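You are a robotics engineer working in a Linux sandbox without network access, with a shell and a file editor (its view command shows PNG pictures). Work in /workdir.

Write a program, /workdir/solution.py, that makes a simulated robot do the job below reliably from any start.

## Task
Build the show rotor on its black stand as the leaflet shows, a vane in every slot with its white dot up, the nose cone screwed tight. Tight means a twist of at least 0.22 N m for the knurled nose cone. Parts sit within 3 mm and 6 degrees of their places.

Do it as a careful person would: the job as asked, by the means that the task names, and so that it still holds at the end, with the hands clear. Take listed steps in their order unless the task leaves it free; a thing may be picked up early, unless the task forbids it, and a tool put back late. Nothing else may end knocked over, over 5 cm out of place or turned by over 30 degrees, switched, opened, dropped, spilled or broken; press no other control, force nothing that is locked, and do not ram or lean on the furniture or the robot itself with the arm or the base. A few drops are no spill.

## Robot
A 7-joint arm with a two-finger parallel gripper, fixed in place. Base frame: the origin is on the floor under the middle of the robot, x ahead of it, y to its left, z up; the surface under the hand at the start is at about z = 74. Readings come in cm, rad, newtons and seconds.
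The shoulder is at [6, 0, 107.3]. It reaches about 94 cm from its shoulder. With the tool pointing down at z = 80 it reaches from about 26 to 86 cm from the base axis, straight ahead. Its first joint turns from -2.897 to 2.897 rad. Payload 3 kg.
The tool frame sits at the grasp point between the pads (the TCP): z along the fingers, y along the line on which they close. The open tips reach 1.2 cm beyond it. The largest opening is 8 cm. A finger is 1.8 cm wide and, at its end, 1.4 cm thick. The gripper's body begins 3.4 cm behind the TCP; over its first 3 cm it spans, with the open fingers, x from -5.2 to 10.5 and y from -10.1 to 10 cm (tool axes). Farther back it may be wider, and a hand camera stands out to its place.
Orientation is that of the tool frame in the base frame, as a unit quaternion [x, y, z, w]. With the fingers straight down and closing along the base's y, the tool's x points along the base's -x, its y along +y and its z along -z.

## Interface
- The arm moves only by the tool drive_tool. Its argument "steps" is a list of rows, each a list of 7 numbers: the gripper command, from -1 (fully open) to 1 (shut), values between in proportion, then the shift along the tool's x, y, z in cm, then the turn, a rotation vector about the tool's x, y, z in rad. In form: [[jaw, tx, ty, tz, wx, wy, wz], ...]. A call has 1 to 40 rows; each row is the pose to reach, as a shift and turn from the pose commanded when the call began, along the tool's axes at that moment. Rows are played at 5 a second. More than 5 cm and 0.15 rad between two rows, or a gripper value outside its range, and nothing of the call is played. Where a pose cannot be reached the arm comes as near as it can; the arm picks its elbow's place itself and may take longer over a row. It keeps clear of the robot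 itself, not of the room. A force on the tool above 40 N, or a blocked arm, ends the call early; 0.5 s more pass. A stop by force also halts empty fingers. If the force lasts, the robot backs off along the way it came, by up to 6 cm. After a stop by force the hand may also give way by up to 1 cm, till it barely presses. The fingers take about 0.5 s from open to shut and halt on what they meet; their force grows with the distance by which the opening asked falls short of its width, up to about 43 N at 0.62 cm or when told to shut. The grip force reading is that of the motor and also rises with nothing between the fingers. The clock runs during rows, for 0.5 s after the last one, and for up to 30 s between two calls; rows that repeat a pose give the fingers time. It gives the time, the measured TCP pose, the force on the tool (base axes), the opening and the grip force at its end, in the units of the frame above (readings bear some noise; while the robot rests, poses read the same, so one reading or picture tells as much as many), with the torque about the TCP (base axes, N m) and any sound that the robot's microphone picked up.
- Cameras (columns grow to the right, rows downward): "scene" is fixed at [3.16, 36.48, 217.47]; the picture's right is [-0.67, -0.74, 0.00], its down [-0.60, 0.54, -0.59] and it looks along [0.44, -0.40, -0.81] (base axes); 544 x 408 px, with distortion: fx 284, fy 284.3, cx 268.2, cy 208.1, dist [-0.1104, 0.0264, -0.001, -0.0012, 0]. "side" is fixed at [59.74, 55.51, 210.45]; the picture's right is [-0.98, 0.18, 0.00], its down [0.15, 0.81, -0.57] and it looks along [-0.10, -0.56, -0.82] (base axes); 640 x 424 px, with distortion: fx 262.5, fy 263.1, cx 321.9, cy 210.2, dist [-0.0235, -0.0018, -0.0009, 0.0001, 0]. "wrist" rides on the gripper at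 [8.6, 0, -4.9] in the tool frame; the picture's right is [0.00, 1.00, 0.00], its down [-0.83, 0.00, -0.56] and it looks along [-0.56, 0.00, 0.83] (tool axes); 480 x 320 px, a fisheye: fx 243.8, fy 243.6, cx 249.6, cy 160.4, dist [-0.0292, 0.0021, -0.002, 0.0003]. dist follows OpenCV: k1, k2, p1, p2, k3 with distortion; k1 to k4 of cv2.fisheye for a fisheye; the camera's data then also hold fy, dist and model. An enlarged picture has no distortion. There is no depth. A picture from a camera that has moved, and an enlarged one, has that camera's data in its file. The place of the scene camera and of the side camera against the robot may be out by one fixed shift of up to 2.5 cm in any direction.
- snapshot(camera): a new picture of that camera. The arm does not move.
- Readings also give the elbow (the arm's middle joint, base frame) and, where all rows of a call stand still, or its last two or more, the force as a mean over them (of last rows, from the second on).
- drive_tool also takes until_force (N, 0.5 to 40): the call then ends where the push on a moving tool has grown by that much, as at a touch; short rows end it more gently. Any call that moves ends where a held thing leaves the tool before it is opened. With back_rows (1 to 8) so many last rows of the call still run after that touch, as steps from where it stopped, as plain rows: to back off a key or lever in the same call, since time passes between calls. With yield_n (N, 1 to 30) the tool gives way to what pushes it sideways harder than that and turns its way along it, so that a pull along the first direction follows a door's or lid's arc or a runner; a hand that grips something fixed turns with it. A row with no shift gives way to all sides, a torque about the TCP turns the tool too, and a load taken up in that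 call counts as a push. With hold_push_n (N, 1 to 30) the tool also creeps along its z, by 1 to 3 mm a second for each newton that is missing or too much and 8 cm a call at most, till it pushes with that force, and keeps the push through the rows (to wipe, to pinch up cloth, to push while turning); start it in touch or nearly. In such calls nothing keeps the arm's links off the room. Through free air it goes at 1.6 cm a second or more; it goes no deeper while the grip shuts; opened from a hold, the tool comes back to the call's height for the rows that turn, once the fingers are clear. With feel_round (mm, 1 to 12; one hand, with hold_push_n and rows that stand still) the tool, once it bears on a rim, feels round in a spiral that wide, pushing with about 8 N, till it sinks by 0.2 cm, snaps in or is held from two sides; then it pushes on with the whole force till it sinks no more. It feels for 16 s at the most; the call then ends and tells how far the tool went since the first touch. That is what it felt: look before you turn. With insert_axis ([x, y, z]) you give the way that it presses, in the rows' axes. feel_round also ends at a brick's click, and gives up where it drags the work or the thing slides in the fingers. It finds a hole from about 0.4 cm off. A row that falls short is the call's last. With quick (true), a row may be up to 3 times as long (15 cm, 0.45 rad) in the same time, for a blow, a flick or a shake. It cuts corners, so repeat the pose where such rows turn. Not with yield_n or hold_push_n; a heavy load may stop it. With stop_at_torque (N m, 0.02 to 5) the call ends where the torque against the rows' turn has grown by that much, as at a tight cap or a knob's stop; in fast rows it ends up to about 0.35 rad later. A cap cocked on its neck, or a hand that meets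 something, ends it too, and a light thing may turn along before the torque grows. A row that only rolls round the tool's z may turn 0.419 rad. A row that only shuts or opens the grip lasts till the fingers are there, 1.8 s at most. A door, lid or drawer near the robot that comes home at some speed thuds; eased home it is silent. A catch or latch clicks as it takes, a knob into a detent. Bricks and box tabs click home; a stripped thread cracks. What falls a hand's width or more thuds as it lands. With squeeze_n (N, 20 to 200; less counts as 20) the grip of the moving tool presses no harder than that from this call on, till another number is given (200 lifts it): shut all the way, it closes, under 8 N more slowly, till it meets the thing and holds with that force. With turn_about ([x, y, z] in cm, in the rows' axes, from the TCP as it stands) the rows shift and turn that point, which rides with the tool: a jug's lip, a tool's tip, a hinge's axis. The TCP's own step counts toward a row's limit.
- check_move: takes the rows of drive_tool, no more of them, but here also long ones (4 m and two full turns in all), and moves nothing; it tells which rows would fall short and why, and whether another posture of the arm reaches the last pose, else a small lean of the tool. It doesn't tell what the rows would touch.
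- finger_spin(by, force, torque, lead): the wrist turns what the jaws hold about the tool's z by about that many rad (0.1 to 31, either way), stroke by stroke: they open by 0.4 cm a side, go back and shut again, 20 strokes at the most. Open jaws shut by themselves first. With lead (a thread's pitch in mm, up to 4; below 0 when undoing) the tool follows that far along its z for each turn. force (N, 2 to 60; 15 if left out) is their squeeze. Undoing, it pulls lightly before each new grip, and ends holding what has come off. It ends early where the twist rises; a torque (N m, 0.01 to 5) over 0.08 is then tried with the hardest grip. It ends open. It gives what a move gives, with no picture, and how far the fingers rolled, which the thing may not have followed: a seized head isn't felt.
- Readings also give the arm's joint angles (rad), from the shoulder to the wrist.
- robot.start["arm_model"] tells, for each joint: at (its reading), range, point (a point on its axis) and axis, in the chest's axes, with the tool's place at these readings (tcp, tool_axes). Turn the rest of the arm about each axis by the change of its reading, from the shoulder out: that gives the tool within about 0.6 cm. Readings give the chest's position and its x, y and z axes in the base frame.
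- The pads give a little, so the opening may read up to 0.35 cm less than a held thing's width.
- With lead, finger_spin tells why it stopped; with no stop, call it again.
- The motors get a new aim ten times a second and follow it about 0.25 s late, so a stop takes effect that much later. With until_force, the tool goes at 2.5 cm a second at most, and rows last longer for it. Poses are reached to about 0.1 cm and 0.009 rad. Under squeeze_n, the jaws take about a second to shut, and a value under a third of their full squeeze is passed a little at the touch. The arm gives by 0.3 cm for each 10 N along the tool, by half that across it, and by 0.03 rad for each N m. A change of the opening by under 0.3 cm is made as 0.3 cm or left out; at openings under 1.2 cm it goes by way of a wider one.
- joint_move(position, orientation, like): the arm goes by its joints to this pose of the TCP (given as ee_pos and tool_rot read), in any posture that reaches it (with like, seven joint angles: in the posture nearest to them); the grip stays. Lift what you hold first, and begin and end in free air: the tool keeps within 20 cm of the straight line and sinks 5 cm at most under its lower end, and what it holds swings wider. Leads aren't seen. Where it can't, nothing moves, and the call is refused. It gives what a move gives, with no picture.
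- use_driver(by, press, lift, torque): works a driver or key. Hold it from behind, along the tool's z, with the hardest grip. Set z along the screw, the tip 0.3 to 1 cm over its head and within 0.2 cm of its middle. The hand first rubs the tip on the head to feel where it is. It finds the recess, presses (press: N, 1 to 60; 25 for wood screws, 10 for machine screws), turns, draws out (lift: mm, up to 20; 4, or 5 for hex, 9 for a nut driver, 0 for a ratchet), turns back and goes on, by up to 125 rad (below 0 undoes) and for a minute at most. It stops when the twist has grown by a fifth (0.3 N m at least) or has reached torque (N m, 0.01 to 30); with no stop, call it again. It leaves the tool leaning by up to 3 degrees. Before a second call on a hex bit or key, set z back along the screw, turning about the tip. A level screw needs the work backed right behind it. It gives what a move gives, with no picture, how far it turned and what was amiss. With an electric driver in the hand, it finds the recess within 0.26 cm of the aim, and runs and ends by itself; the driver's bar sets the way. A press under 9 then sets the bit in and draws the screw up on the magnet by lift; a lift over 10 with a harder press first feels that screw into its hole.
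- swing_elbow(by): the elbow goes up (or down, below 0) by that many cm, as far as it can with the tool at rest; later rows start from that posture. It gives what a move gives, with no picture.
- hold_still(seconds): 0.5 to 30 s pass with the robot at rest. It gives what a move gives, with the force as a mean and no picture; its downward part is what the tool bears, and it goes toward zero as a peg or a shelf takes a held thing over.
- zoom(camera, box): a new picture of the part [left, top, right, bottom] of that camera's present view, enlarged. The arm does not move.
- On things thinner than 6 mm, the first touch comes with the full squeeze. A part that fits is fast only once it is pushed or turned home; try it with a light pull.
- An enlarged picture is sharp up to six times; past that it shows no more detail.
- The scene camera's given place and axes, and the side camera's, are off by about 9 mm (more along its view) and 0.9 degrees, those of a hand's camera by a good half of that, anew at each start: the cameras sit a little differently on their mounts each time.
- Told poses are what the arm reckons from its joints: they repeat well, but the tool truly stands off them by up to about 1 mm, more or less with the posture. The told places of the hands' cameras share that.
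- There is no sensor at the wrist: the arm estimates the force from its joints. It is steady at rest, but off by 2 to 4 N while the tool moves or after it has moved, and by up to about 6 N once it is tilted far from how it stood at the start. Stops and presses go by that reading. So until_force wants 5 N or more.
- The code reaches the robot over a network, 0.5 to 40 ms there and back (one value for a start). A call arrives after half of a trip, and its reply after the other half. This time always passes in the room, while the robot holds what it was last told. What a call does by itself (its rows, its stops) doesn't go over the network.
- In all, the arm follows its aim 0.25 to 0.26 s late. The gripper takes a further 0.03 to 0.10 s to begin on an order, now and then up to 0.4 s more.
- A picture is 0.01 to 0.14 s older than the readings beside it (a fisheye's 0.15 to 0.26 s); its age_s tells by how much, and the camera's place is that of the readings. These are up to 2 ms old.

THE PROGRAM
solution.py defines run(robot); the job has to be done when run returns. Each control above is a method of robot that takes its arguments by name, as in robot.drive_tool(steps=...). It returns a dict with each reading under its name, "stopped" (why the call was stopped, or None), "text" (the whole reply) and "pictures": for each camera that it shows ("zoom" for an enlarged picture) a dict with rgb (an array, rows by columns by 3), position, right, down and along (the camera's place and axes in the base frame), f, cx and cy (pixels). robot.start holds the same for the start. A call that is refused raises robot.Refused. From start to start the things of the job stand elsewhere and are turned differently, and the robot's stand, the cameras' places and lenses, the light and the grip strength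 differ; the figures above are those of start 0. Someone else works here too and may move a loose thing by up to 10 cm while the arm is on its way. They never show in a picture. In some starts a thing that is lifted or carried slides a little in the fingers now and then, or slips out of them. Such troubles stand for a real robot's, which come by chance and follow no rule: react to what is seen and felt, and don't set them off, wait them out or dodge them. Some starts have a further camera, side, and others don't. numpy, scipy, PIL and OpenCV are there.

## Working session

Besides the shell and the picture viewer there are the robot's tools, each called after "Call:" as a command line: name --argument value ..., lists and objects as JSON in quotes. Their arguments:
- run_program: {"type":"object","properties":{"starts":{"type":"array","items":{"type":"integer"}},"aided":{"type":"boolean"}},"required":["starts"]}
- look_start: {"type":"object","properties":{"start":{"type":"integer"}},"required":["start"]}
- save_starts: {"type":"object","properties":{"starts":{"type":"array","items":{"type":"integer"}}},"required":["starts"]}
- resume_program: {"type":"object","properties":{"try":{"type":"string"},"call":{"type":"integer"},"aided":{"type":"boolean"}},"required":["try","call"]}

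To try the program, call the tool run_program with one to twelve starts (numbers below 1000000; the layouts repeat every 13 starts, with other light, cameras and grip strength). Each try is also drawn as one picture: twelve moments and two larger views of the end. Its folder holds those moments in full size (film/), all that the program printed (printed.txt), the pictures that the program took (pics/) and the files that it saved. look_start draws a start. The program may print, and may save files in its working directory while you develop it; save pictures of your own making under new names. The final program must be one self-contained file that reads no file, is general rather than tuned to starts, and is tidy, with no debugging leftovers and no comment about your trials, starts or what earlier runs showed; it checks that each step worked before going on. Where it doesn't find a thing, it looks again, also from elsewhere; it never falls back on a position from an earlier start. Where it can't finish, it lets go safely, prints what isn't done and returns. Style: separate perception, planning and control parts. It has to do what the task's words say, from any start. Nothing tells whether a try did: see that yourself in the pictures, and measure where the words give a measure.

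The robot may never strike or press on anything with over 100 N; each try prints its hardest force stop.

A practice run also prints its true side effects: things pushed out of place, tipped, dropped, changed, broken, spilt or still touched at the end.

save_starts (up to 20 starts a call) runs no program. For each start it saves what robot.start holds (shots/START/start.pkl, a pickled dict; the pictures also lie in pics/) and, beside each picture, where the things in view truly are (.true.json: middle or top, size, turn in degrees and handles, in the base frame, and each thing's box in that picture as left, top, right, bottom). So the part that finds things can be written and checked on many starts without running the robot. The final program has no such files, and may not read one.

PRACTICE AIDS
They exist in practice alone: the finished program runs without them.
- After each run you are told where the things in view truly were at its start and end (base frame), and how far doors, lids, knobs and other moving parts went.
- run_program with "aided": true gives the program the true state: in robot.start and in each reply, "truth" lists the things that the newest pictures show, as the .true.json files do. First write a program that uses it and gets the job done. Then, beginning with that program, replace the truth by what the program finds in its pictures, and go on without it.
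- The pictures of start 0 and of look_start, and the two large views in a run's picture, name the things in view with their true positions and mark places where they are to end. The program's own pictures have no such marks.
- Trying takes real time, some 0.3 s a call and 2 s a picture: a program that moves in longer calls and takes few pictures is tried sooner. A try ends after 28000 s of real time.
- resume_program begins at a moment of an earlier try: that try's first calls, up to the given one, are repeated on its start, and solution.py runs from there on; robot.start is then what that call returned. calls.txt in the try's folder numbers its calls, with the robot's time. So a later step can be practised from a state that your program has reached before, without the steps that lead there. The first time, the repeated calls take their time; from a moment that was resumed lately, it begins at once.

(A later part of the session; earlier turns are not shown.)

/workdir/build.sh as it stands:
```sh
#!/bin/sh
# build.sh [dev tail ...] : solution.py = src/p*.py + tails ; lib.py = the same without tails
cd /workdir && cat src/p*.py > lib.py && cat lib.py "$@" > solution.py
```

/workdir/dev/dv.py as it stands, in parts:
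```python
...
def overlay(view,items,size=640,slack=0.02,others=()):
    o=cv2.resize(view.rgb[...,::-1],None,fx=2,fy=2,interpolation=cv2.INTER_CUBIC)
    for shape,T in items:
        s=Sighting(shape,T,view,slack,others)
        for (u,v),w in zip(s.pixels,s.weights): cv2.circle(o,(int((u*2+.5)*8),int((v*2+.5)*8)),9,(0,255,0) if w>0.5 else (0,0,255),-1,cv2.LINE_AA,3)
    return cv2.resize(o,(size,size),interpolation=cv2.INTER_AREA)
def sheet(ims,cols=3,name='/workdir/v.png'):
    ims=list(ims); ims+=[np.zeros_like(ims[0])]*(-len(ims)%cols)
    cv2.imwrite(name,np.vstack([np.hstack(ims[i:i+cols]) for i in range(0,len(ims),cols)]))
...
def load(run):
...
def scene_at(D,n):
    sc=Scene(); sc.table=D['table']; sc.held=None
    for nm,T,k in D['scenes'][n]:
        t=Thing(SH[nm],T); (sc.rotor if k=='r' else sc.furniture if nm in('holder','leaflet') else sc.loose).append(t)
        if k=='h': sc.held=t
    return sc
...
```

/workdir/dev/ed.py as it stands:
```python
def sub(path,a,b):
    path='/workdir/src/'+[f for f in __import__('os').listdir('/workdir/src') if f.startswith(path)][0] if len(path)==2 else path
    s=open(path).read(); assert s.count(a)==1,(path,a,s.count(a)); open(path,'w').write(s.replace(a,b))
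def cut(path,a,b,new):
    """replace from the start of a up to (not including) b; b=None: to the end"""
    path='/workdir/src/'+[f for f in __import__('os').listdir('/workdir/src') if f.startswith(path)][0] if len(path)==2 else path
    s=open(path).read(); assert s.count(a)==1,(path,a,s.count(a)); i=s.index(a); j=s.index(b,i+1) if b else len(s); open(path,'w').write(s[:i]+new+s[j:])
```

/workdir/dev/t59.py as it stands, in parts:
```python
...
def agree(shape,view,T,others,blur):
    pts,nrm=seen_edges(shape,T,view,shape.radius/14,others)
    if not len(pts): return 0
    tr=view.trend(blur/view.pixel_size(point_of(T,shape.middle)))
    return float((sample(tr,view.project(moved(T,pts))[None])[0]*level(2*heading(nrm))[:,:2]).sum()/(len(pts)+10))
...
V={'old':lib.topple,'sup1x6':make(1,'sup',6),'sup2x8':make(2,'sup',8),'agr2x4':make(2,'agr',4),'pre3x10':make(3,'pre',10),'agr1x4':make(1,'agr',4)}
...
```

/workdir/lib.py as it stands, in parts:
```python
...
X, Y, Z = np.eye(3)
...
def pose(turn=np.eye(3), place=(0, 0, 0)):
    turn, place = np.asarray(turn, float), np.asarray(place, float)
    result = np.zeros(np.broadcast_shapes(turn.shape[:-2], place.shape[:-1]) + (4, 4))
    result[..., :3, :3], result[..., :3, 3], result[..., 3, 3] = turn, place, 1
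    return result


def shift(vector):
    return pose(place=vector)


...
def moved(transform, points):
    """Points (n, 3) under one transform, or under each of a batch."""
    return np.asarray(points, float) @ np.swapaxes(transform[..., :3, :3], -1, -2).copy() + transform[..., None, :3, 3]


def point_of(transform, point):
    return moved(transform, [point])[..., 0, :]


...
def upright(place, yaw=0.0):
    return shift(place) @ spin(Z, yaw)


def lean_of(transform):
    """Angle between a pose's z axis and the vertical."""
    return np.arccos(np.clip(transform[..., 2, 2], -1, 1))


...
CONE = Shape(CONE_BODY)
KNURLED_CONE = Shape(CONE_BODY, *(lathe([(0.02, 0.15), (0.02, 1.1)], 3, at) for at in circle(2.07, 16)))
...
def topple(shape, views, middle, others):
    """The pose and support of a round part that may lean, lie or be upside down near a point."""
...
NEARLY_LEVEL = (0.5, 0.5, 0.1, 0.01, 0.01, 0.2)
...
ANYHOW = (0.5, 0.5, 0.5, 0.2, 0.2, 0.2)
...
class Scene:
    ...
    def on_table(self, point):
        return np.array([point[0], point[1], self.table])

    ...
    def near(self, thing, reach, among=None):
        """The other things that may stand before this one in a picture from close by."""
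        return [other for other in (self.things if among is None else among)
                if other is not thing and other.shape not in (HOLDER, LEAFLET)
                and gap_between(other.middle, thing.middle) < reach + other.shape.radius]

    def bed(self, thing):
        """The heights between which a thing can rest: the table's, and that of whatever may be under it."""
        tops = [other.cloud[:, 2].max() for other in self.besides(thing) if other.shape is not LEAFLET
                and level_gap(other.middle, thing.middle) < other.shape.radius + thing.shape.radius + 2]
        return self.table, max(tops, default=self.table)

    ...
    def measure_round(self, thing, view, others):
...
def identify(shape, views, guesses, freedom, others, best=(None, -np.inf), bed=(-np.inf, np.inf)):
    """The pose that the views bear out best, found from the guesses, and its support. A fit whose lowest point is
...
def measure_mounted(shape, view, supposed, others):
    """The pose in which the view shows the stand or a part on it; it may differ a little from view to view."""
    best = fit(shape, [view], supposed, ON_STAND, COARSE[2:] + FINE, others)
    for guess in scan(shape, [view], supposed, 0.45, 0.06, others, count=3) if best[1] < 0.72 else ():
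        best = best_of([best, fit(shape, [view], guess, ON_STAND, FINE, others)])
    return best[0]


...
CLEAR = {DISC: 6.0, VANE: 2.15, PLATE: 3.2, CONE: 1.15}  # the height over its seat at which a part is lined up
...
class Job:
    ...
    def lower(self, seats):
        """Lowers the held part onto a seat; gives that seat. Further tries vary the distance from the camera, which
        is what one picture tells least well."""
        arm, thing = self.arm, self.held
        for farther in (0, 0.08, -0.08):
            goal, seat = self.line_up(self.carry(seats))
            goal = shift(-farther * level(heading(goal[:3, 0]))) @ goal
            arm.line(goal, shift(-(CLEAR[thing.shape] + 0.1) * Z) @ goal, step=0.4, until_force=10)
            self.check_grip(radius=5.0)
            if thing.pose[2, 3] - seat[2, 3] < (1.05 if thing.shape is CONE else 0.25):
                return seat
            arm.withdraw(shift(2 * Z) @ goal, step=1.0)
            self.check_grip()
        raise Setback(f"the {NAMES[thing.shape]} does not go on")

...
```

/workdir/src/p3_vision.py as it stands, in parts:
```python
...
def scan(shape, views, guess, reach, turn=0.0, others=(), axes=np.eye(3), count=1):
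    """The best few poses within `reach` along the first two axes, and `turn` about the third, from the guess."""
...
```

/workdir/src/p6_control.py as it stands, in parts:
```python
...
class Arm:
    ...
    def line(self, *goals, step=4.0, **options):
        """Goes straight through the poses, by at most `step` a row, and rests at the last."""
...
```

```bash
cd /workdir; cat dev/t59.py; cat dev/t58.py
```

```text
from dv import *
cases=[c for i,c in enumerate(pickle.load(open('/tmp/cones.pkl','rb'))) if i not in (14,18)]
def agree(shape,view,T,others,blur):
    pts,nrm=seen_edges(shape,T,view,shape.radius/14,others)
    if not len(pts): return 0
    tr=view.trend(blur/view.pixel_size(point_of(T,shape.middle)))
    return float((sample(tr,view.project(moved(T,pts))[None])[0]*level(2*heading(nrm))[:,:2]).sum()/(len(pts)+10))
def make(count,rank,keep,blur=.08):
    def tp(shape,views,middle,others):
        looks,tilt,n=KNURLED_CONE,1.73,24
        turns=pose(rotation(np.vstack([np.zeros(3),tilt*ring(circle(1,n),0)])),middle); poses=turns@shift(-shape.middle); view=views[0]
        gs=[g for at in poses for g in scan(looks,[view],at,1.5,0,others,count=count)]
        if rank=='pre':
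            gs=sorted(gs,key=lambda g:-agree(looks,view,g,others,.15))[:keep]; fits=[fit(shape,[view],g,ANYHOW,COARSE,others) for g in gs]
        else:
            fits=[fit(shape,[view],g,ANYHOW,COARSE,others) for g in gs]
            fits=sorted(fits,key=(lambda f:-f[1]) if rank=='sup' else (lambda f:-agree(looks,view,f[0],others,blur)))[:keep]
        return best_of(fit(shape,views,f[0],ANYHOW,COARSE[2:]+FINE,others) for f in fits)
    return tp
V={'old':lib.topple,'sup1x6':make(1,'sup',6),'sup2x8':make(2,'sup',8),'agr2x4':make(2,'agr',4),'pre3x10':make(3,'pre',10),'agr1x4':make(1,'agr',4)}
for name in sys.argv[1:]:
    lib.topple=V[name]; rng=np.random.default_rng(0); bad=[]; t0=time.time(); k=0
    for i,(run,n,T,s) in enumerate(cases):
        D,L=load(run); v=L[n]
        for rep in range(3):
            sc=scene_at(D,n); me=[t for t in sc.loose if t.shape is CONE][0]
            me.pose=upright(sc.on_table(point_of(T,CONE.middle))+np.r_[rng.normal(size=2)*.7,.2]); ok=sc.inspect(me,v); k+=1
            d=np.linalg.norm(me.middle-point_of(T,CONE.middle)); a=np.arccos(np.clip(me.pose[:3,2]@T[:3,2],-1,1))
            if not ok or d>.7 or a>.25: bad.append(f'{i}{"W" if ok else "n"}')
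    print(name,len(bad),'/',k,bad,'%.1fs'%((time.time()-t0)/k),flush=True)
from dv import *
import glob,re
cases=[]
for f in sorted(glob.glob('/workdir/runs/0*/dev.txt')):
    run=f.split('/')[3]
    if int(run[:3])<15 or not os.path.exists(f.replace('dev.txt','log.pkl')): continue
    txt=open(f).read(); ms=list(re.finditer(r'#(\d+) inspect cone (\w+) (\S+) (\S+) (\S+) (\S+) (\S+) (\S+) sup (\S+)',txt))
    for i,m in enumerate(ms):
        P=lambda m:pose(Rotation.from_euler('xyz',[float(m[k]) for k in (6,7,8)],degrees=True).as_matrix(),[float(m[k]) for k in (3,4,5)])
        T=P(m)
        if m[2]=='False':
            nxt=[x for x in ms[i+1:] if x[2]=='True']
            if not nxt or level_gap(point_of(P(nxt[0]),CONE.middle),point_of(T,CONE.middle))>2.5: continue
            T=P(nxt[0])
        if lean_of(T)>.5: cases.append((run,int(m[1]),T,m[2],m[9]))
out=[];ims=[]
for run,n,T,ok,sup in cases:
    D,L=load(run); v=L[n]; sc=scene_at(D,n); me=[t for t in sc.loose if t.shape is CONE]
    others=sc.near(me[0],8) if me else []
    T,s=fit(CONE,[v],T,IN_HAND,COARSE[1:]+FINE,others); out.append((run,n,T,s)); im=overlay(v,[(CONE,T)],200,others=others); cv2.putText(im,f'{len(out)-1} {s:.2f}',(2,14),0,.5,(0,255,255),1); ims.append(im)
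pickle.dump(out,open('/tmp/cones.pkl','wb')); sheet(ims,8); print(len(out))
```

```bash
cd /workdir; cp -r src src_bak_1750; PYTHONPATH=dev:$PYTHONPATH python3 - <<'E'
from ed import *
sub('p4','for guess in scan(shape, [view], supposed, 0.45, 0.06, others, count=3) if best[1] < 0.72 else ():',
 'turn = 0.06 * (shape is DISC)\n    for guess in scan(shape, [view], supposed, 0.45, turn, others, count=3) if best[1] < 0.72 else ():')
sub('p7','''            arm.line(goal, shift(-(CLEAR[thing.shape] + 0.1) * Z) @ goal, step=0.4, until_force=10)
''','''            step = 0.2 if thing.shape is CONE else 0.4
            arm.line(goal, shift(-(CLEAR[thing.shape] + 0.1) * Z) @ goal, step=step, until_force=10)
''')
E
cat src/p3_vision.py; cat src/p6_control.py
```

```text
# ======================================================================================================
# Perception: pictures of the hand camera, and fitting shapes to them
# ======================================================================================================

LENS_AXES = np.array([(0, 1, 0), (-0.8267, 0, -0.5627), (-0.5627, 0, 0.8267)]).T


class Lens:
    """The hand camera: its fisheye, and its pose on the tool, which the calibration corrects."""

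    def __init__(self, picture):
        self.mount = pose(LENS_AXES, (8.6, 0, -4.87))
        self.focal, self.bend = picture["f"], picture["dist"][0]
        self.centre = np.array([picture["cx"], picture["cy"]])
        self.size = np.array(picture["rgb"].shape[1::-1])
        self.cast = np.ones(3, np.float32)

    def balance(self, views):
        """Takes the colour cast from pictures that mostly show the grey table."""
        grey = np.median(np.concatenate([view.rgb[::4, ::4] for view in views]), axis=(0, 1))
        self.cast = (grey / grey.mean()).astype(np.float32)

    def pixel(self, tool, target):
        x, y, z = point_of(inverse(tool @ self.mount), target)
        angle = np.arctan2(np.hypot(x, y), z)
        return self.centre + self.focal * angle * (1 + self.bend * angle ** 2) * unit((x, y))

    def covers(self, tool, target):
        """Whether a point is well inside the fisheye picture, and not down where the hand fills it."""
        return np.all(np.abs(self.pixel(tool, target) / self.size - (0.5, 0.4)) < (0.42, 0.32))

    def box(self, tool, target, radius):
        """The part of the fisheye picture that shows a ball in the room."""
        distance = np.linalg.norm(target - point_of(tool, self.mount[:3, 3]))
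        half = np.clip(self.focal * np.arctan(radius / distance), 34, 125)
        middle = np.clip(self.pixel(tool, target), half, self.size - half)
        return np.r_[middle - half, middle + half].astype(int).tolist()


class View:
    """An enlarged picture, with the hand as it stood."""

    def __init__(self, picture, lens, place, width):
        axes = Rotation.from_matrix(np.column_stack([picture[k] for k in ("right", "down", "along")]) @ LENS_AXES.T)
        self.tool, self.lens, self.width = pose(axes.as_matrix(), place), lens, width
        self.rgb, self.focal = picture["rgb"], picture["f"]
        self.centre = np.array([picture["cx"], picture["cy"]])
        self.size = np.array(self.rgb.shape[1::-1])
        self._blurred, self._trends = {}, {}
        grain = np.median(np.linalg.norm(np.diff(self.blurred(1), axis=1), axis=2))
        self.faint = max(2.0, 2.5 * grain)

    @property
    def camera(self):
        return self.tool @ self.lens.mount

    @property
    def eye(self):
        return self.camera[:3, 3]

    def blurred(self, steps):
        if steps not in self._blurred:
            self._blurred[steps] = cv2.GaussianBlur(self.rgb.astype(np.float32), (0, 0), 0.7 * steps)
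        return self._blurred[steps]

    def trend(self, blur):
        """The doubled normals of the picture's edges, smeared over `blur` pixels."""
        blur = int(np.clip(blur, 1, 20))
        if blur not in self._trends:
            dy, dx = np.gradient(self.blurred(1 + blur // 4), axis=(0, 1))
            self._trends[blur] = cv2.GaussianBlur(doubled_normals(dx, dy, 2 * self.faint), (0, 0), blur)
        return self._trends[blur]

    def project(self, points):
        camera = self.camera
        seen = (points - camera[:3, 3]) @ camera[:3, :3]
        return self.centre + self.focal * seen[..., :2] / np.maximum(seen[..., 2:], 0.1)

    def project_many(self, poses, points):
        """The pixels of a shape's points at each of many poses, and their depths."""
        rows = (inverse(self.camera) @ poses)[:, :3].transpose(1, 0, 2).reshape(-1, 4).astype(np.float32)
        x, y, z = (rows @ np.vstack([points.T, np.ones(len(points))]).astype(np.float32)).reshape(3, len(poses), -1)
        scale = self.focal / np.maximum(z, 0.1)
        return np.stack([x * scale + float(self.centre[0]), y * scale + float(self.centre[1])], axis=2), z

    def pixel_size(self, point):
        return max((point - self.eye) @ self.camera[:3, 2], 1.0) / self.focal

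    @cached_property
    def hand_depth(self):
        """For every fourth pixel, how far ahead of the camera the fingers or the gripper's body are."""
        pixels = np.stack(np.meshgrid(*(np.arange(2, size, 4) for size in self.size)), axis=2)
        rays = np.dstack([(pixels - self.centre) / self.focal, np.ones(pixels.shape[:2])]) @ self.lens.mount[:3, :3].T
        depth = np.full(pixels.shape[:2], np.inf)
        for box in hand_boxes(self.width)[:2 * len(FINGER_BOXES) + 1]:
            steps = (box - self.lens.mount[:3, 3])[:, None, None] / (rays + 1e-9)
            enter, leave = steps.min(axis=0).max(axis=2), steps.max(axis=0).min(axis=2)
            depth = np.where((0 < enter) & (enter < leave), np.minimum(depth, enter), depth)
        return ndimage.minimum_filter(depth, 3)

    def shows(self, points):
        """Which points are in the picture and not behind the hand."""
        pixels, depth = self.project(points), (points - self.eye) @ self.camera[:3, 2]
        cells = (np.clip(pixels, 0, self.size - 4) / 4).astype(int)
        inside = np.all((pixels > 3) & (pixels < self.size - 4), axis=-1)
        return inside & (depth > 0.5) & (depth < self.hand_depth[cells[..., 1], cells[..., 0]])

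    def nearest_edges(self, pixels, normals, spread_px):
        """How far along each normal the most likely edge lies, and how much it counts (0 to 1)."""
        stride = max(1, int(spread_px / 3))
        reach = int(2.5 * spread_px / stride) + 3
        offsets = np.arange(-reach, reach + 1.0) * stride
        lines = pixels[:, None] + offsets[:, None] * normals[:, None]
        beside = normals[:, None, ::-1] * [1.5 * stride, -1.5 * stride]
        profile = sum(sample(self.blurred(stride), lines + k * beside) for k in (-1, 0, 1)) / 3
        slope = np.linalg.norm(profile[:, 2:] - profile[:, :-2], axis=2) / 2
        left, peak, right, offsets = slope[:, :-2], slope[:, 1:-1], slope[:, 2:], offsets[2:-2]
        between_pixels = 0.5 * stride * (left - right) / np.minimum(left - 2 * peak + right, -1e-6)
        offsets = offsets + np.clip(between_pixels, -stride, stride)
        weight = ((peak >= left) & (peak > right)) * peak ** 2 / (peak ** 2 + self.faint ** 2)
        weight = weight * np.exp(-0.5 * (offsets / spread_px) ** 2)
        best = np.arange(len(pixels)), weight.argmax(axis=1)
        return offsets[best], weight[best]


def sample(image, pixels):
    pixels = pixels.astype(np.float32)
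    return cv2.remap(image, pixels[..., 0], pixels[..., 1], cv2.INTER_LINEAR, borderMode=cv2.BORDER_REPLICATE)


def doubled_normals(dx, dy, faint):
    """Colour gradients as vectors of twice their angle, 1 long at edges much stronger than `faint`."""
    doubled = np.stack([np.sum(dx * dx - dy * dy, axis=2), np.sum(2 * dx * dy, axis=2)], axis=2)
    return doubled / (np.sum(dx * dx + dy * dy, axis=2, keepdims=True) + faint ** 2)


def unscreened(view, points, others):
    """Which points the view shows, with neither the hand nor one of the other things before them."""
    shown = view.shows(points)
    for other in others:
        back = inverse(other.pose)
        shown[shown] = ~other.shape.hides(moved(back, points[shown]), point_of(back, view.eye))
    return shown


def seen_edges(shape, supposed, view, gap, others):
    """Points (in the shape's frame) on the edges that the view shows, and their normals in the picture."""
    points, directions = shape.outline(point_of(inverse(supposed), view.eye), gap)
    shown = unscreened(view, moved(supposed, points), others)
    points, ahead = points[shown], (points + 0.01 * directions)[shown]
    along = view.project(moved(supposed, ahead)) - view.project(moved(supposed, points))
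    return points, unit(along)[:, ::-1] * [1, -1]


class Sighting:
    """The edges of a shape at a supposed pose, paired with the edges of one picture."""

    def __init__(self, shape, supposed, view, slack, others):
        pixel = view.pixel_size(point_of(supposed, shape.middle))
        spread_px = float(np.clip(slack / pixel, 1.2, 30))
        self.view = view
        self.points, self.normals = seen_edges(shape, supposed, view, pixel * max(4, spread_px), others)
        self.pixels = view.project(moved(supposed, self.points))
        self.offsets = self.weights = np.zeros(0)
        if len(self.points):
            self.offsets, self.weights = view.nearest_edges(self.pixels, self.normals, spread_px)
        self.scale = np.sqrt(self.weights) / (2 * spread_px)

    def misses(self, supposed):
        moves = self.view.project(moved(supposed, self.points)) - self.pixels
        return self.scale * (np.sum(moves * self.normals, axis=1) - self.offsets)


# The support at which a search for a better fit ends, and how far off an edge may lie in the rounds of a fit.
WELL_SUPPORTED = 0.68
COARSE, FINE = (0.25, 0.2, 0.15, 0.12), (0.1, 0.07, 0.05, 0.035, 0.025, 0.015, 0.015)


def adjust(shape, views, place, freedom, slacks, others=()):
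    """Finds the parameters x, about `freedom` large, for which the poses `place(x)`, one a view, suit the
    pictures best. Also tells the support: the share of the shape's edges that the pictures bear out."""
    freedom = np.asarray(freedom, float)
    x = np.zeros(len(freedom))
    for slack in slacks:
        sightings = [Sighting(shape, at, view, slack, others) for at, view in zip(place(x * freedom), views)]

        def misses(y):
            return np.concatenate([y] + [s.misses(at) for s, at in zip(sightings, place(y * freedom))])

        now = misses(x)
        jacobian = np.column_stack([misses(x + 1e-3 * e) - now for e in np.eye(len(x))]) / 1e-3
        x = x - np.linalg.solve(jacobian.T @ jacobian, jacobian.T @ now)
    weights = np.concatenate([s.weights for s in sightings])
    return x * freedom, weights.sum() / (len(weights) + 10)


def fit(shape, views, guess, freedom, slacks, others=()):
    """The pose near `guess` that suits the pictures, and its support. `freedom` is how far it may shift and
    turn, about its middle, along the base axes."""
    centred, back = guess @ shift(shape.middle), shift(-shape.middle)
    x, support = adjust(shape, views, lambda x: [nudged(centred, x) @ back] * len(views), freedom, slacks, others)
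    return nudged(centred, x) @ back, support


def refit(shape, views, found, support, freedom, others=()):
    """Shakes a poorly supported fit out of a local best."""
    shakes = np.random.default_rng(0).normal(size=(12, 6)) * np.minimum(freedom, [0.25] * 3 + [0.1] * 3)
    for shake in shakes:
        if support > WELL_SUPPORTED:
            break
        guess = nudged(found @ shift(shape.middle), shake) @ shift(-shape.middle)
        found, support = best_of([(found, support), fit(shape, views, guess, freedom, COARSE[2:] + FINE, others)])
    return found, support


def best_of(results):
    """The best supported of some (thing, support) pairs."""
    return max(results, key=lambda result: result[1])


def scan(shape, views, guess, reach, turn=0.0, others=(), axes=np.eye(3), count=1):
    """The best few poses within `reach` along the first two axes, and `turn` about the third, from the guess."""
    step = reach / 6
    along, turns = np.linspace(-reach, reach, 13), int(turn * shape.radius / step / 1.5)
    x, y, yaw = spread(along, along, np.arange(-turns, turns + 1) * turn / max(turns, 1))
    twists = np.hstack([np.column_stack([x, y]) @ axes[:2], np.outer(yaw, axes[2])])
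    poses = nudged(guess @ shift(shape.middle), twists) @ shift(-shape.middle)
    score = -1e-3 * np.sum(twists ** 2, axis=1)
    for view in views:
        points, normals = seen_edges(shape, guess, view, shape.radius / 9, others)
        if len(points):
            trend = view.trend(0.6 * step / view.pixel_size(point_of(guess, shape.middle)))
            doubled = level(2 * heading(normals))[:, :2].astype(np.float32).ravel()
            score += sample(trend, view.project_many(poses, points)[0]).reshape(len(poses), -1) @ doubled
    peaks = np.flatnonzero(score == ndimage.maximum_filter(score.reshape(13, 13, -1), 3).ravel())
    return poses[peaks[np.argsort(-score[peaks])[:count]]]


def calibrate(lens, views, stand):
    """Corrects the camera's pose on the tool from views of the stand; gives the stand's pose and support."""
    freedom = np.array([0.5] * 3 + [0.02] * 3 + [1, 1, 0.3, 0.003, 0.003, 0.1])

    def apparent(x):
        return cameras @ inverse(cameras @ from_twist(x[:6])) @ nudged(stand, x[6:])

    def misses(x):
        gaps = difference(apparent(x) @ shift(3 * Z), singly @ shift(3 * Z))
        return np.r_[x / freedom, (gaps / [0.05, 0.05, 0.05, 0.005, 0.005, 1]).ravel()]

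    cameras = np.array([view.camera for view in views])
    singly = np.array([fit(STAND, [view], *scan(STAND, [view], stand, 2), [1, 1, 1, 0.03, 0.03, 1e-3], COARSE + FINE)[0]
                       for view in views])
    x = least_squares(misses, np.zeros(12), loss="soft_l1").x
    for slacks in (FINE, FINE[2:], None):
        lens.mount, stand = lens.mount @ from_twist(x[:6]), nudged(stand, x[6:])
        cameras = np.array([view.camera for view in views])
        if slacks:
            stand = turned_right(stand, views) if slacks is FINE else stand
            x, support = adjust(STAND, views, apparent, freedom, slacks)
    return stand, support


def turned_right(stand, views):
    """The stand's pose, turned about its axis to where the flats and the screws are seen."""
    def support(turned):
        return sum(Sighting(STAND_MARKS, turned, view, 0.06, [Thing(STAND, turned)]).weights.mean() for view in views)

    for turns in (np.arange(0, 180, 3.0), np.arange(-2, 3.0)):
        stand = max(stand @ spin(Z, np.radians(turns)), key=support)
    return stand


# ======================================================================================================
# Control
# ======================================================================================================


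class Setback(Exception):
    """A step did not go as planned."""


class Arm:
    """The robot's calls in terms of poses. `tool` is the pose as read, `aim` the pose as commanded."""

    def __init__(self, robot):
        self.robot = robot
        self.jaw = -1.0
        self._read(robot.start)
        self.aim = self.tool

    def _read(self, reply):
        self.reply = reply
        self.tool = pose(Rotation.from_quat(reply["tool_rot"]).as_matrix(), reply["ee_pos"])
        self.joints = np.array(reply["joint angles"])
        self.width = reply["width"]
        self.force = np.array(reply["force"])

    @property
    def gripping(self):
        return self.jaw == 1 and self.width > 0.12

    def _settle(self, goal):
        """Whether the last call ended at its goal; if not, the aim is taken from the readings."""
        distance, angle = apart(goal, self.tool)
        arrived = not self.reply["stopped"] and distance < 0.35 and angle < 0.03
        self.aim = goal if arrived else self.tool
        return arrived

    def _rows(self, goals, step):
        rows, last = [], np.zeros(6)
        for goal in goals:
            twist = difference(inverse(self.aim) @ goal, np.eye(4))
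            change = twist - last
            count = int(max(np.linalg.norm(change[:3]) / step, np.linalg.norm(change[3:]) / min(0.14, step / 8))) + 1
            rows += [[self.jaw, *(last + change * k / count).tolist()] for k in range(1, count + 1)]
            last = twist
        return rows

    def line(self, *goals, step=4.0, **options):
        """Goes straight through the poses, by at most `step` a row, and rests at the last."""
        rows = self._rows(goals, step)
        while len(rows) > 38:
            step *= 1.2
            rows = self._rows(goals, step)
        self._read(self.robot.drive_tool(steps=rows + rows[-1:], **options))
        return self._settle(goals[-1])

    def swing(self, goal, joints):
        """Goes by the joints to a pose, in the posture nearest to the given one."""
        self._read(self.robot.joint_move(position=goal[:3, 3].tolist(), like=joints.tolist(),
                                         orientation=Rotation.from_matrix(goal[:3, :3]).as_quat().tolist()))
        return self._settle(goal)

    def expect(self, arrived):
        if not arrived:
            raise Setback(f"the arm did not arrive ({(self.reply['stopped'] or 'it fell short').split(';')[0]})")

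    def reach(self, *goals, step=4.0):
        """Goes straight through the poses, all the way."""
        self.expect(self.line(*goals, step=step))

    def withdraw(self, *goals, step=2.0):
        """Goes straight through the poses, as far as the joints allow."""
        self.expect(self.line(*goals, step=step) or not self.reply["stopped"])

    def jaws(self, width, **options):
        self.jaw = float(np.clip(1 - 2 * width / OPEN, -1, 1))
        self._read(self.robot.drive_tool(steps=[[self.jaw, 0, 0, 0, 0, 0, 0]] * 3, **options))

    def screw(self, angle, torque, lead):
        """Turns what the jaws hold, following its thread, and opens them. Tells how far they rolled, and whether
        the twist stopped them."""
        self._read(self.robot.finger_spin(by=angle, force=25, torque=torque, lead=lead))
        self.aim, self.jaw = self.tool, 1 - 2 * self.width / OPEN
        return self.reply["fingers rolled"], bool(self.reply["stopped"])

    def twists(self, step, count):
        """Rolls the tool clockwise step by step, and yields the torque read against it after each step."""
        for _ in range(count):
            self.line(self.aim @ spin(Z, step))
            yield -self.tool[:3, 2] @ self.reply["torque"]

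    def enlarge(self, box):
        return self.robot.zoom(camera="wrist", box=box)["pictures"]["zoom"]
```

```bash
cd /workdir; cat src/p2_shapes.py; sed -n 296,328p src/p4_finding.py; cat dev/dv.py
```

```text
# ======================================================================================================
# Shapes of the parts and of the hand
# ======================================================================================================


def ring(outline, z):
    return np.column_stack([outline, np.full(len(outline), z)])


def arc(radius, start, end, count):
    return radius * level(np.linspace(start, end, count))[:, :2]


def circle(radius, count=48):
    return arc(radius, 0, 2 * np.pi, count + 1)[:-1]


def mirrored(half):
    """A counter-clockwise outline from its half at positive y, given in the order of x."""
    half = np.array(half, float)
    return np.vstack([half * [1, -1], half[::-1]])


def inset(outline, distance):
    inward = unit(np.roll(outline, -1, 0) - outline)[:, ::-1] * [-1, 1]
    before = np.roll(inward, 1, 0)
    return outline + distance * (inward + before) / (1 + np.sum(inward * before, axis=1, keepdims=True))


def double_d(radius, flat):
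    """A circle with two flats along x."""
    end = arc(radius, -np.arcsin(flat / radius), np.arcsin(flat / radius), 16)
    return np.vstack([end, -end])


def lathe(profile, count=48, centre=(0, 0)):
    return [ring(circle(radius, count) + centre, z) for radius, z in profile]


def prism(outline, bottom, top):
    return [ring(outline, bottom), ring(outline, top)]


def block(low, high):
    corners = [(low[0], low[1]), (high[0], low[1]), (high[0], high[1]), (low[0], high[1])]
    return prism(corners, low[2], high[2])


class Shape:
    """A solid made of lofts. A loft is a stack of counter-clockwise rings with equally many corners."""

    def __init__(self, *lofts, grain=0.25):
        pieces = zip(*(self._mesh(np.array(loft)) for loft in lofts))
        self.edges, self.sides, self.triangles, self.normals, self.signs = map(np.concatenate, pieces)
        corners = self.edges[:, 0]
        self.middle = (corners.min(axis=0) + corners.max(axis=0)) / 2
        self.radius = np.linalg.norm(corners - self.middle, axis=1).max()
        self.cloud = self.surface(grain)

    @staticmethod
    def _mesh(rings):
        """Edges with the normals of their two sides; triangles with normal and sign (-1 cuts a cap out)."""
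        ahead = np.roll(rings, -1, axis=1)
        a, b, c, d = rings[:-1], ahead[:-1], ahead[1:], rings[1:]
        walls = unit(np.cross(c - a, d - b))
        centres = np.broadcast_to(rings[[0, -1]].mean(axis=1, keepdims=True), (2, *rings.shape[1:]))
        fans = np.cross(rings[[0, -1]] - centres, ahead[[0, -1]] - centres)
        facing = np.broadcast_to(unit(fans.sum(axis=1, keepdims=True)), fans.shape)
        caps = facing * np.array([-1, 1])[:, None, None]
        layers = np.concatenate([caps[:1], walls, caps[1:]])

        def rows(*groups):
            return np.concatenate([np.stack(group, axis=2).reshape(-1, len(group), 3) for group in groups])

        return (rows((a, d), (rings, ahead)), rows((walls, np.roll(walls, 1, axis=1)), (layers[:-1], layers[1:])),
                rows((a, b, c), (a, c, d), (centres, rings[[0, -1]], ahead[[0, -1]])),
                np.concatenate([walls, walls, caps]).reshape(-1, 3),
                np.r_[np.ones(2 * walls[..., 0].size), np.sign(np.sum(fans * facing, axis=2)).ravel()])

    @cache
    def surface(self, grain):
        """Points all over the surface, about `grain` apart."""
        a, b, c = self.triangles.transpose(1, 0, 2)
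        counts = (np.linalg.norm(np.cross(b - a, c - a), axis=1) * 2 / grain ** 2).astype(int) + 1
        mix = np.random.default_rng(0).dirichlet([0.7] * 3, counts.sum())
        points = np.vstack([self.edges[:, 0], np.einsum("nk,nkj->nj", mix, np.repeat(self.triangles, counts, 0))])
        return points[np.unique(np.round(points / grain), axis=0, return_index=True)[1]]

    def hides(self, points, eye):
        """Which of the points lie behind this solid; points and eye are in its own frame."""
        rays, axis = unit(points - eye), self.middle - eye
        near = np.linalg.norm(np.cross(rays, axis), axis=1) < self.radius
        front = np.sum((eye - self.triangles[:, 0]) * self.normals, axis=1) > 0
        corners = self.triangles[front] - eye
        planes = np.cross(np.roll(corners, 1, axis=1), np.roll(corners, 2, axis=1))
        volume = np.sum(corners[:, 0] * planes[:, 0], axis=1)
        planes = (planes * np.sign(volume)[:, None, None]).astype(np.float32)
        u, v, w = rays[near].astype(np.float32) @ planes.transpose(1, 2, 0)
        ray, triangle = np.nonzero((u > 0) & (v > 0) & (w > 0))
        depth = np.abs(volume[triangle]) / (u[ray, triangle] + v[ray, triangle] + w[ray, triangle])
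        before = depth < np.linalg.norm(points[near] - eye, axis=1)[ray] - 0.03
        hidden = np.zeros(len(points), bool)
        hidden[near] = np.bincount(ray, self.signs[front][triangle] * before, near.sum()) > 0.5
        return hidden

    def outline(self, eye, gap):
        """Points, `gap` apart, on the contours and creases that the eye sees, and the edges' directions."""
        seen = np.sum((eye - self.edges.mean(axis=1))[:, None] * self.sides, axis=2) > 0
        crease = np.sum(self.sides[:, 0] * self.sides[:, 1], axis=1) < 0.8
        edges = self.edges[(seen[:, 0] != seen[:, 1]) | (seen.any(axis=1) & crease)]
        spans = edges[:, 1] - edges[:, 0]
        lengths = np.linalg.norm(spans, axis=1)
        ends = np.cumsum(lengths)
        marks = np.arange(gap / 2, ends[-1], gap)
        index = np.searchsorted(ends, marks)
        directions = spans[index] / lengths[index, None]
        points = edges[index, 1] - directions * (ends[index] - marks)[:, None]
        visible = ~self.hides(points, eye)
        return points[visible], directions[visible]


# The sizes of the stand, the disc, a vane and the plate, each in its own frame.
SLOTS = 10
FLANGE_TOP, SHAFT_TOP, STUD_TOP = 5.0, 9.13, 10.53
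SLOT_RADIUS, SLOT_FLOOR, DISC_TOP, HUB_TOP = 3.293, 0.3, 2.1, 4.3
PLATFORM_END, VANE_LENGTH, VANE_HEIGHT, DOT = 1.605, 6.41, 2.4, np.array([0.405, 0, 2.4])
PLATE_TOP = 2.05


def stand_shapes():
    """The stand, and those parts of it that show its turn. Origin on the table; the shaft's flats run along x."""
    body = lathe([(6.2, 0), (6.2, 0.85), (6.05, 1), (2, 1), (2, 4.45), (3, 4.45), (3, 4.93), (2.93, FLANGE_TOP)], 64)
    shaft = prism(double_d(0.8, 0.65), FLANGE_TOP, SHAFT_TOP - 0.13) + [ring(double_d(0.67, 0.52), SHAFT_TOP)]
    stud = lathe([(0.398, SHAFT_TOP), (0.398, STUD_TOP - 0.1), (0.3, STUD_TOP)], 20)
    screws = [lathe([(0.475, 1), (0.32, 1.2), (0.18, 1.2)], 16, at) for at in arc(5.04, np.pi / 4, 7 * np.pi / 4, 4)]
    return Shape(body, shaft, stud, *screws), Shape(shaft, *screws)


def disc_shape():
    """Origin at the bottom; the bore's flats run along x, where a slot is too."""
    pitch, neck = 2 * np.pi / SLOTS, np.arcsin(0.372 / 4.5)
    tooth = np.vstack([[(4.086, -0.372), (SLOT_RADIUS, -0.588), (SLOT_RADIUS, 0.588), (4.086, 0.372)],
                       arc(4.5, neck, pitch - neck, 5)])
    rim = moved(spin(Z, pitch * np.arange(SLOTS)), ring(tooth, 0)).reshape(-1, 3)[:, :2]
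    body = prism(rim, SLOT_FLOOR, DISC_TOP - 0.08) + [ring(inset(rim, 0.08), DISC_TOP)]
    hub = moved(spin(Z, -np.pi * 15 / 32), np.vstack(lathe([(1.9, DISC_TOP), (1.9, 4.2), (1.8, HUB_TOP)], 32)))
    bore = [ring(double_d(0.923, 0.777), HUB_TOP)] + prism(double_d(0.823, 0.677), HUB_TOP - 0.1, DISC_TOP + 0.01)
    return Shape(lathe([(4.5, 0), (4.5, SLOT_FLOOR)], 60), body, [*hub.reshape(3, 32, 3), *bore])


def blade_twist(x):
    share = np.clip((x - PLATFORM_END) / (VANE_LENGTH - PLATFORM_END), 0, 1)
    return -0.014 + 0.119 * share + 0.552 * share ** 2


def vane_shape():
    """Origin at the bottom of the root's inner face; x runs along the blade and the dot is on top."""
    root = prism(mirrored([(0, 0.552), (0.718, 0.322), (1.239, 0.322)]), 0, VANE_HEIGHT)
    platform = block((1.239, -0.983, 0), (PLATFORM_END, 0.983, VANE_HEIGHT))
    chord = np.array([0.003, 0.03, 0.09, 0.18, 0.3, 0.45, 0.6, 0.75, 0.9, 1])[::-1]
    profile = 1.4845 * np.sqrt(chord) + np.polyval([-0.5075, 1.4215, -1.758, -0.63, 0], chord)
    blade = []
    for s in np.linspace(0, 1, 9):
        half, camber = (0.397 - 0.127 * s) * profile + 0.005, 0.62 * chord * (1 - chord) - 0.099
        section = np.column_stack([np.zeros(20), np.r_[camber + half, (camber - half)[::-1]],
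                                   2.29 * (0.5 - np.r_[chord, chord[::-1]])])
        x = PLATFORM_END + (VANE_LENGTH - PLATFORM_END) * s
        blade.append(moved(shift((x, 0, 1.19)) @ spin(X, blade_twist(x)), section))
    dot = lathe([(0.281, VANE_HEIGHT), (0.281, VANE_HEIGHT + 0.005)], 16, DOT[:2])
    return Shape(root, platform, blade, dot, grain=0.15)


(STAND, STAND_MARKS), DISC, VANE = stand_shapes(), disc_shape(), vane_shape()
PLATE = Shape(lathe([(0.465, 1.9), (0.465, 1.6), (1.95, 1.6), (1.95, 0.1), (2.05, 0), (4.4, 0), (4.4, 0.34),
                     (4.37, 0.37), (2.4, 0.37), (2.4, 2.01), (2.36, PLATE_TOP), (0.5, PLATE_TOP), (0.465, 2.02),
                     (0.465, 1.63)], 64))
CONE_BODY = lathe([(0.44, 0.6), (0.44, 0), (2.04, 0), (2.04, 1.2)]
                  + [(2 * (1 - s ** 2.17) ** 0.475, 1.24 + 2.96 * s) for s in np.sin(np.linspace(0, 1.48, 12))], 40)
CONE = Shape(CONE_BODY)
KNURLED_CONE = Shape(CONE_BODY, *(lathe([(0.02, 0.15), (0.02, 1.1)], 3, at) for at in circle(2.07, 16)))
HOLDER = Shape(block((-3.87, -9.2, 0), (3.87, 9.2, 0.38)), block((1.7, -9, 0.38), (3.8, 9, 1.36)), grain=0.35)
LEAFLET = Shape([block((0, -21, 0), (19.4, 21, 0))[0], block((13.1, -21, 26.6), (13.3, 21, 0))[0]], grain=0.8)

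# The hand as boxes (low corner, high corner) in the tool frame. The finger is the one at positive y,
# measured from its pad; the gripper's body, a box beside it, camera, bracket and wrist follow.
FINGER_BOXES = np.array([[(-0.9, 0, -0.7), (0.9, 1.45, 1.2)],
                         [(-1.0, 0, -1.6), (1.0, 2.0, -0.7)],
                         [(-1.1, 0, -3.5), (1.1, 2.7, -1.6)]])
BODY_BOXES = np.array([[(-2.1, -10.1, -11), (2.1, 10.1, -3.4)],
                       [(-5.2, -1.6, -9), (-2, 1.6, -4.4)],
                       [(7.7, -1.4, -9), (11.3, 1.4, -4.8)],
                       [(2, -1.4, -11), (8.5, 1.4, -6.8)],
                       [(-4.6, -9.2, -16), (4.6, 4.6, -11)],
                       [(-6, -6, -30), (6, 6, -16)]])


def hand_boxes(width):
    finger = FINGER_BOXES + Y * width / 2
    return np.concatenate([finger, -finger[:, ::-1] * [1, 1, 0] + finger * Z, BODY_BOXES])


    def at_rotor(self, thing):
        return self.from_stand(thing) < 11

    def screens(self, thing=None):
        """The things whose place in a picture says nothing about a vane's colour."""
        return [other for other in self.besides(thing) if other.shape not in (HOLDER, STAND)]

    def lose(self, thing):
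        """Forgets a loose thing that did not prove to be where it was seen."""
        self.doubts.append(thing.middle)
        self.loose = [other for other in self.loose if other is not thing]

    def doubt(self, thing):
        return 0.15 * sum(level_gap(place, thing.middle) < 2.5 for place in self.doubts)

    def leads(self, shape, views, centre, reach, astray):
        """Places on the centre's level where a round thing may be, each with a merit."""
        masked = self.things if centre[2] < self.table + FLANGE_TOP else []
        leads = list(zip(*glints(views, centre, reach, masked))) if shape is CONE else []
        if shape is not CONE or astray:
            masked = [thing for thing in masked if thing.shape is not HOLDER]
            for rings in [RINGS[shape]] + [UPTURNED_PLATE_RINGS] * (astray and shape is PLATE):
                leads += [(place, 0) for place in ring_votes(rings, views, centre, reach, masked)
                          if all(gap_between(place, other) > 1 for other, _ in leads)]
        return leads

    def find_round(self, shape, views, centre, reach, astray=False, last_seen=()):
        """The best place for a round thing on the centre's level, and its support. One that is astray may lean
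        or lie."""
        others, best = [other for other in self.things if other.shape is not HOLDER], (None, 0)
        leads = self.leads(shape, views, centre, reach, astray)
        for place in last_seen:
            merits = [merit for at, merit in leads if gap_between(at, place) < 2]
import sys,os,time,pickle; os.environ['OMP_NUM_THREADS']='1'; os.environ['OPENBLAS_NUM_THREADS']='1'
sys.path.insert(0,'/workdir')
from lib import *
import lib
np.set_printoptions(precision=3,suppress=True,linewidth=170)
def overlay(view,items,size=640,slack=0.02,others=()):
    o=cv2.resize(view.rgb[...,::-1],None,fx=2,fy=2,interpolation=cv2.INTER_CUBIC)
    for shape,T in items:
        s=Sighting(shape,T,view,slack,others)
        for (u,v),w in zip(s.pixels,s.weights): cv2.circle(o,(int((u*2+.5)*8),int((v*2+.5)*8)),9,(0,255,0) if w>0.5 else (0,0,255),-1,cv2.LINE_AA,3)
    return cv2.resize(o,(size,size),interpolation=cv2.INTER_AREA)
def sheet(ims,cols=3,name='/workdir/v.png'):
    ims=list(ims); ims+=[np.zeros_like(ims[0])]*(-len(ims)%cols)
    cv2.imwrite(name,np.vstack([np.hstack(ims[i:i+cols]) for i in range(0,len(ims),cols)]))
def show(T): return np.r_[T[:3,3],np.degrees(Rotation.from_matrix(T[:3,:3]).as_euler('xyz'))]
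def wrist(): return pickle.load(open('/workdir/shots/0/start.pkl','rb'))['pictures']['wrist']
SH=dict(stand=STAND,disc=DISC,vane=VANE,plate=PLATE,cone=CONE,holder=HOLDER,leaflet=LEAFLET); NAMES={v:k for k,v in SH.items()}
def load(run):
    import glob
    D=pickle.load(open(sorted(glob.glob(f'/workdir/runs/{run}*/log.pkl'),key=len)[0],'rb')); lens=Lens(wrist()); lens.mount=D['mount']; lens.cast=D['cast']
    D['lens']=lens
    class L:
        def __getitem__(s,i):
            l=D['log'][i]; pic=dict(l['pic']); pic['rgb']=pic['rgb'] if pic['rgb'].ndim==3 else cv2.imdecode(pic['rgb'],1); v=View(pic,lens,l['place'],l['width']); v.tag=l['tag']; v.no=i; return v
        def tagged(s,*t): return [s[i] for i,l in enumerate(D['log']) if l['tag'] in t]
        def __len__(s): return len(D['log'])
    return D,L()
def scene_at(D,n):
    sc=Scene(); sc.table=D['table']; sc.held=None
    for nm,T,k in D['scenes'][n]:
        t=Thing(SH[nm],T); (sc.rotor if k=='r' else sc.furniture if nm in('holder','leaflet') else sc.loose).append(t)
        if k=='h': sc.held=t
    return sc
def kin(D): return Kinematics(D['start'])
```

```bash
cd /workdir; ./build.sh dev/hooks.py; cd dev; cat > t60.py <<'E'
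from dv import *
cases=[c for i,c in enumerate(pickle.load(open('/tmp/cones.pkl','rb'))) if i not in (14,18)]
exec(open('t59.py').read().split("cases=")[1].split("\n",1)[1].split("for name in")[0])
lib.topple=V['agr2x4']; rng=np.random.default_rng(0); ims=[]
for i,(run,n,T,s) in enumerate(cases):
    D,L=load(run); v=L[n]
    for rep in range(3):
        sc=scene_at(D,n); me=[t for t in sc.loose if t.shape is CONE][0]
        me.pose=upright(sc.on_table(point_of(T,CONE.middle))+np.r_[rng.normal(size=2)*.7,.2]); p0=me.pose.copy(); others=sc.near(me,8)
        found,sup=sc.measure_round(me,v,others)
        d=np.linalg.norm(point_of(found,CONE.middle)-point_of(T,CONE.middle)); a=np.arccos(np.clip(found[:3,2]@T[:3,2],-1,1))
        if d>.7 or a>.25 or sup<.4:
            tp=lib.topple(CONE,[v],me.middle,others)
            print(i,run,n,'true sup %.2f'%s,'found sup %.2f lean %.2f d %.2f a %.2f'%(sup,lean_of(found),d,a),'off',point_of(p0,CONE.middle)-point_of(T,CONE.middle),'topple sup %.2f a %.2f'%(tp[1],np.arccos(np.clip(tp[0][:3,2]@T[:3,2],-1,1))),'bottom %.2f bed'%moved(T,CONE.cloud)[:,2].min(),np.round(sc.bed(me),2),flush=True)
            ims+= [overlay(v,[(CONE,T)],200,others=others),overlay(v,[(CONE,found)],200,others=others)]
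sheet(ims,6)
E
timeout 570 python3 t60.py
```

```text
0 022_start30 12 true sup 0.61 found sup 0.40 lean 0.00 d 0.67 a 1.72 off [0.448 0.073 0.476] topple sup 0.44 a 1.73 bottom 73.73 bed [73.83 73.83]
2 022_start30 30 true sup 0.52 found sup 0.41 lean 0.01 d 0.88 a 1.70 off [-0.872 -0.513  0.753] topple sup 0.50 a 0.01 bottom 73.46 bed [73.83 73.83]
4 022_start30 51 true sup 0.60 found sup 0.47 lean 0.01 d 1.12 a 1.73 off [-0.52  -0.645  1.244] topple sup 0.45 a 0.11 bottom 72.97 bed [73.83 73.83]
12 023_start30 25 true sup 0.57 found sup 0.47 lean 0.01 d 0.60 a 1.71 off [ 1.275 -0.924  0.437] topple sup 0.45 a 1.78 bottom 73.77 bed [73.83 73.83]
12 023_start30 25 true sup 0.57 found sup 0.45 lean 0.03 d 0.87 a 1.68 off [-0.463  0.655  0.437] topple sup 0.47 a 1.77 bottom 73.77 bed [73.83 73.83]
20 044_start49 185 true sup 0.48 found sup 0.41 lean 0.00 d 0.82 a 1.70 off [ 0.053 -0.999  0.758] topple sup 0.47 a 0.00 bottom 73.85 bed [74.23 74.23]
20 044_start49 185 true sup 0.48 found sup 0.40 lean 0.01 d 0.83 a 1.70 off [-0.095 -0.539  0.758] topple sup 0.39 a 0.07 bottom 73.85 bed [74.23 74.23]
21 044_start49 186 true sup 0.75 found sup 0.45 lean 1.92 d 2.38 a 2.63 off [-0.73   0.188  0.535] topple sup 0.45 a 2.62 bottom 74.08 bed [74.23 74.23]
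23 044_start49 212 true sup 0.51 found sup 0.29 lean 0.01 d 1.04 a 1.73 off [0.26  0.268 0.532] topple sup 0.31 a 0.11 bottom 74.09 bed [74.23 74.23]
24 044_start49 225 true sup 0.50 found sup 0.30 lean 0.00 d 1.04 a 1.75 off [ 0.224 -0.251  0.61 ] topple sup 0.33 a 0.13 bottom 74.02 bed [74.23 74.23]
```

View /workdir/v.png

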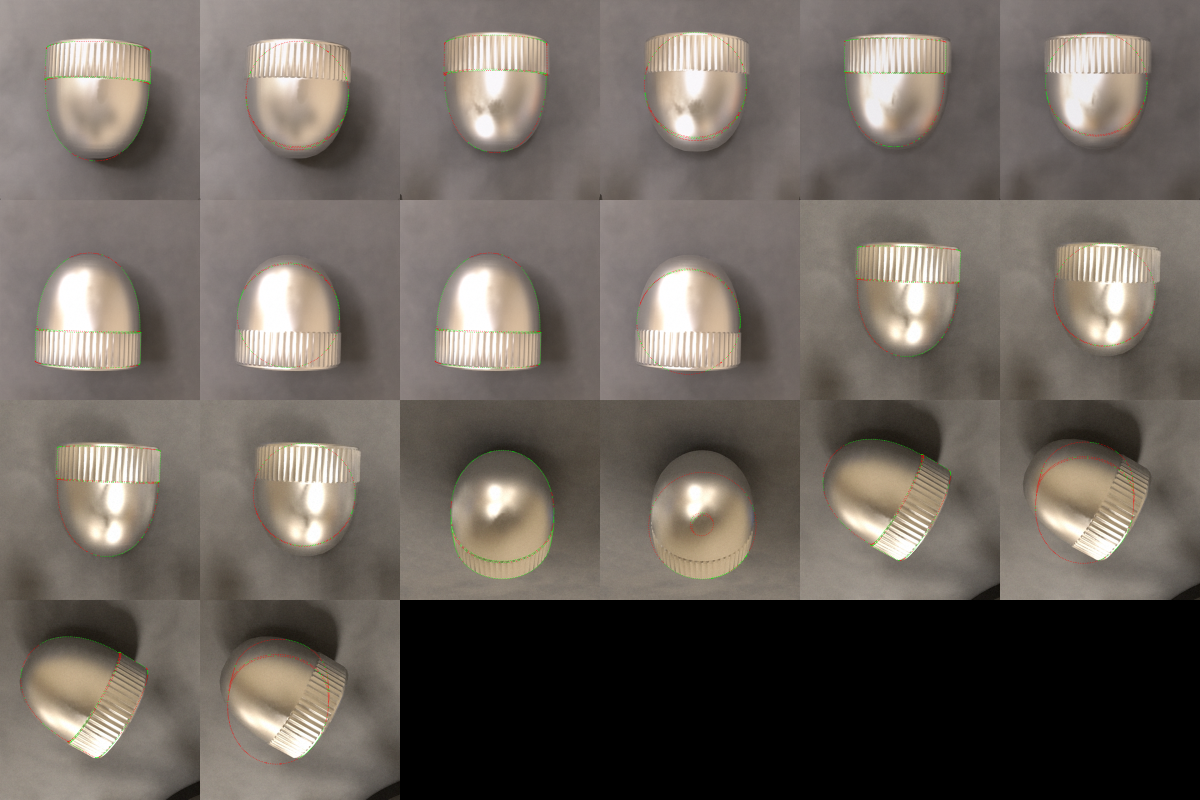

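```bash
cd /workdir/dev; cat > t61.py <<'E'
from dv import *
import glob,re
cases=[c for i,c in enumerate(pickle.load(open('/tmp/cones.pkl','rb'))) if i not in (14,18)]
exec(open('t59.py').read().split("cases=")[1].split("\n",1)[1].split("for name in")[0])
tp=V['agr2x4']; rng=np.random.default_rng(0)
ups=[]
for f in sorted(glob.glob('/workdir/runs/0[234]*/dev.txt')):
    run=f.split('/')[3]
    if not os.path.exists(f.replace('dev.txt','log.pkl')): continue
    ms=list(re.finditer(r'#(\d+) inspect cone True (\S+) (\S+) (\S+) (\S+) (\S+) (\S+) sup (\S+)',open(f).read()))
    for m in ms[-1:]:
        T=pose(Rotation.from_euler('xyz',[float(m[k]) for k in (5,6,7)],degrees=True).as_matrix(),[float(m[k]) for k in (2,3,4)])
        if lean_of(T)<.1: ups.append((run,int(m[1]),T,float(m[8])))
which=cases if sys.argv[1]=='l' else sorted(ups,key=lambda u:u[3])[:36]
for i,(run,n,T,s) in enumerate(which):
    D,L=load(run); v=L[n]
    sc=scene_at(D,n); me=[t for t in sc.loose if t.shape is CONE][0]
    me.pose=upright(sc.on_table(point_of(T,CONE.middle))+np.r_[rng.normal(size=2)*.6,.1]); others=sc.near(me,8)
    gs=(g for reach in (1.2,.6) for g in scan(CONE,[v],me.pose,reach,0,others,count=3))
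    up=identify(CONE,[v],gs,NEARLY_LEVEL,others,bed=sc.bed(me))
    ly=identify(CONE,[v],tp(CONE,[v],me.middle,others)[:1],ANYHOW,others,bed=sc.bed(me))
    A=lambda X:' '.join('%.2f'%agree(KNURLED_CONE,v,X,others,b) for b in (.04,.08))+' | %.2f'%agree(CONE,v,X,others,.04)
    ang=lambda X:np.arccos(np.clip(X[:3,2]@T[:3,2],-1,1))
    print(i,run,n,'true %.2f'%s,A(T),' || up %.2f'%up[1],A(up[0]),'a %.1f'%ang(up[0]),' || top %.2f'%ly[1],A(ly[0]),'a %.1f'%ang(ly[0]),flush=True)
E
timeout 570 python3 t61.py l > /tmp/l.txt & timeout 570 python3 t61.py u > /tmp/u.txt; wait; cat /tmp/l.txt; echo; cat /tmp/u.txt
```

```text
Traceback (most recent call last):
  File "/workdir/dev/t61.py", line 13, in <module>
    if lean_of(T)<.1: ups.append((run,int(m[1]),T,float(m[8])))
                                                  ~~~~~^^^^^^
ValueError: could not convert string to float: '0.18>0.66(57)'
Traceback (most recent call last):
  File "/workdir/dev/t61.py", line 13, in <module>
    if lean_of(T)<.1: ups.append((run,int(m[1]),T,float(m[8])))
                                                  ~~~~~^^^^^^
ValueError: could not convert string to float: '0.18>0.66(57)'
```

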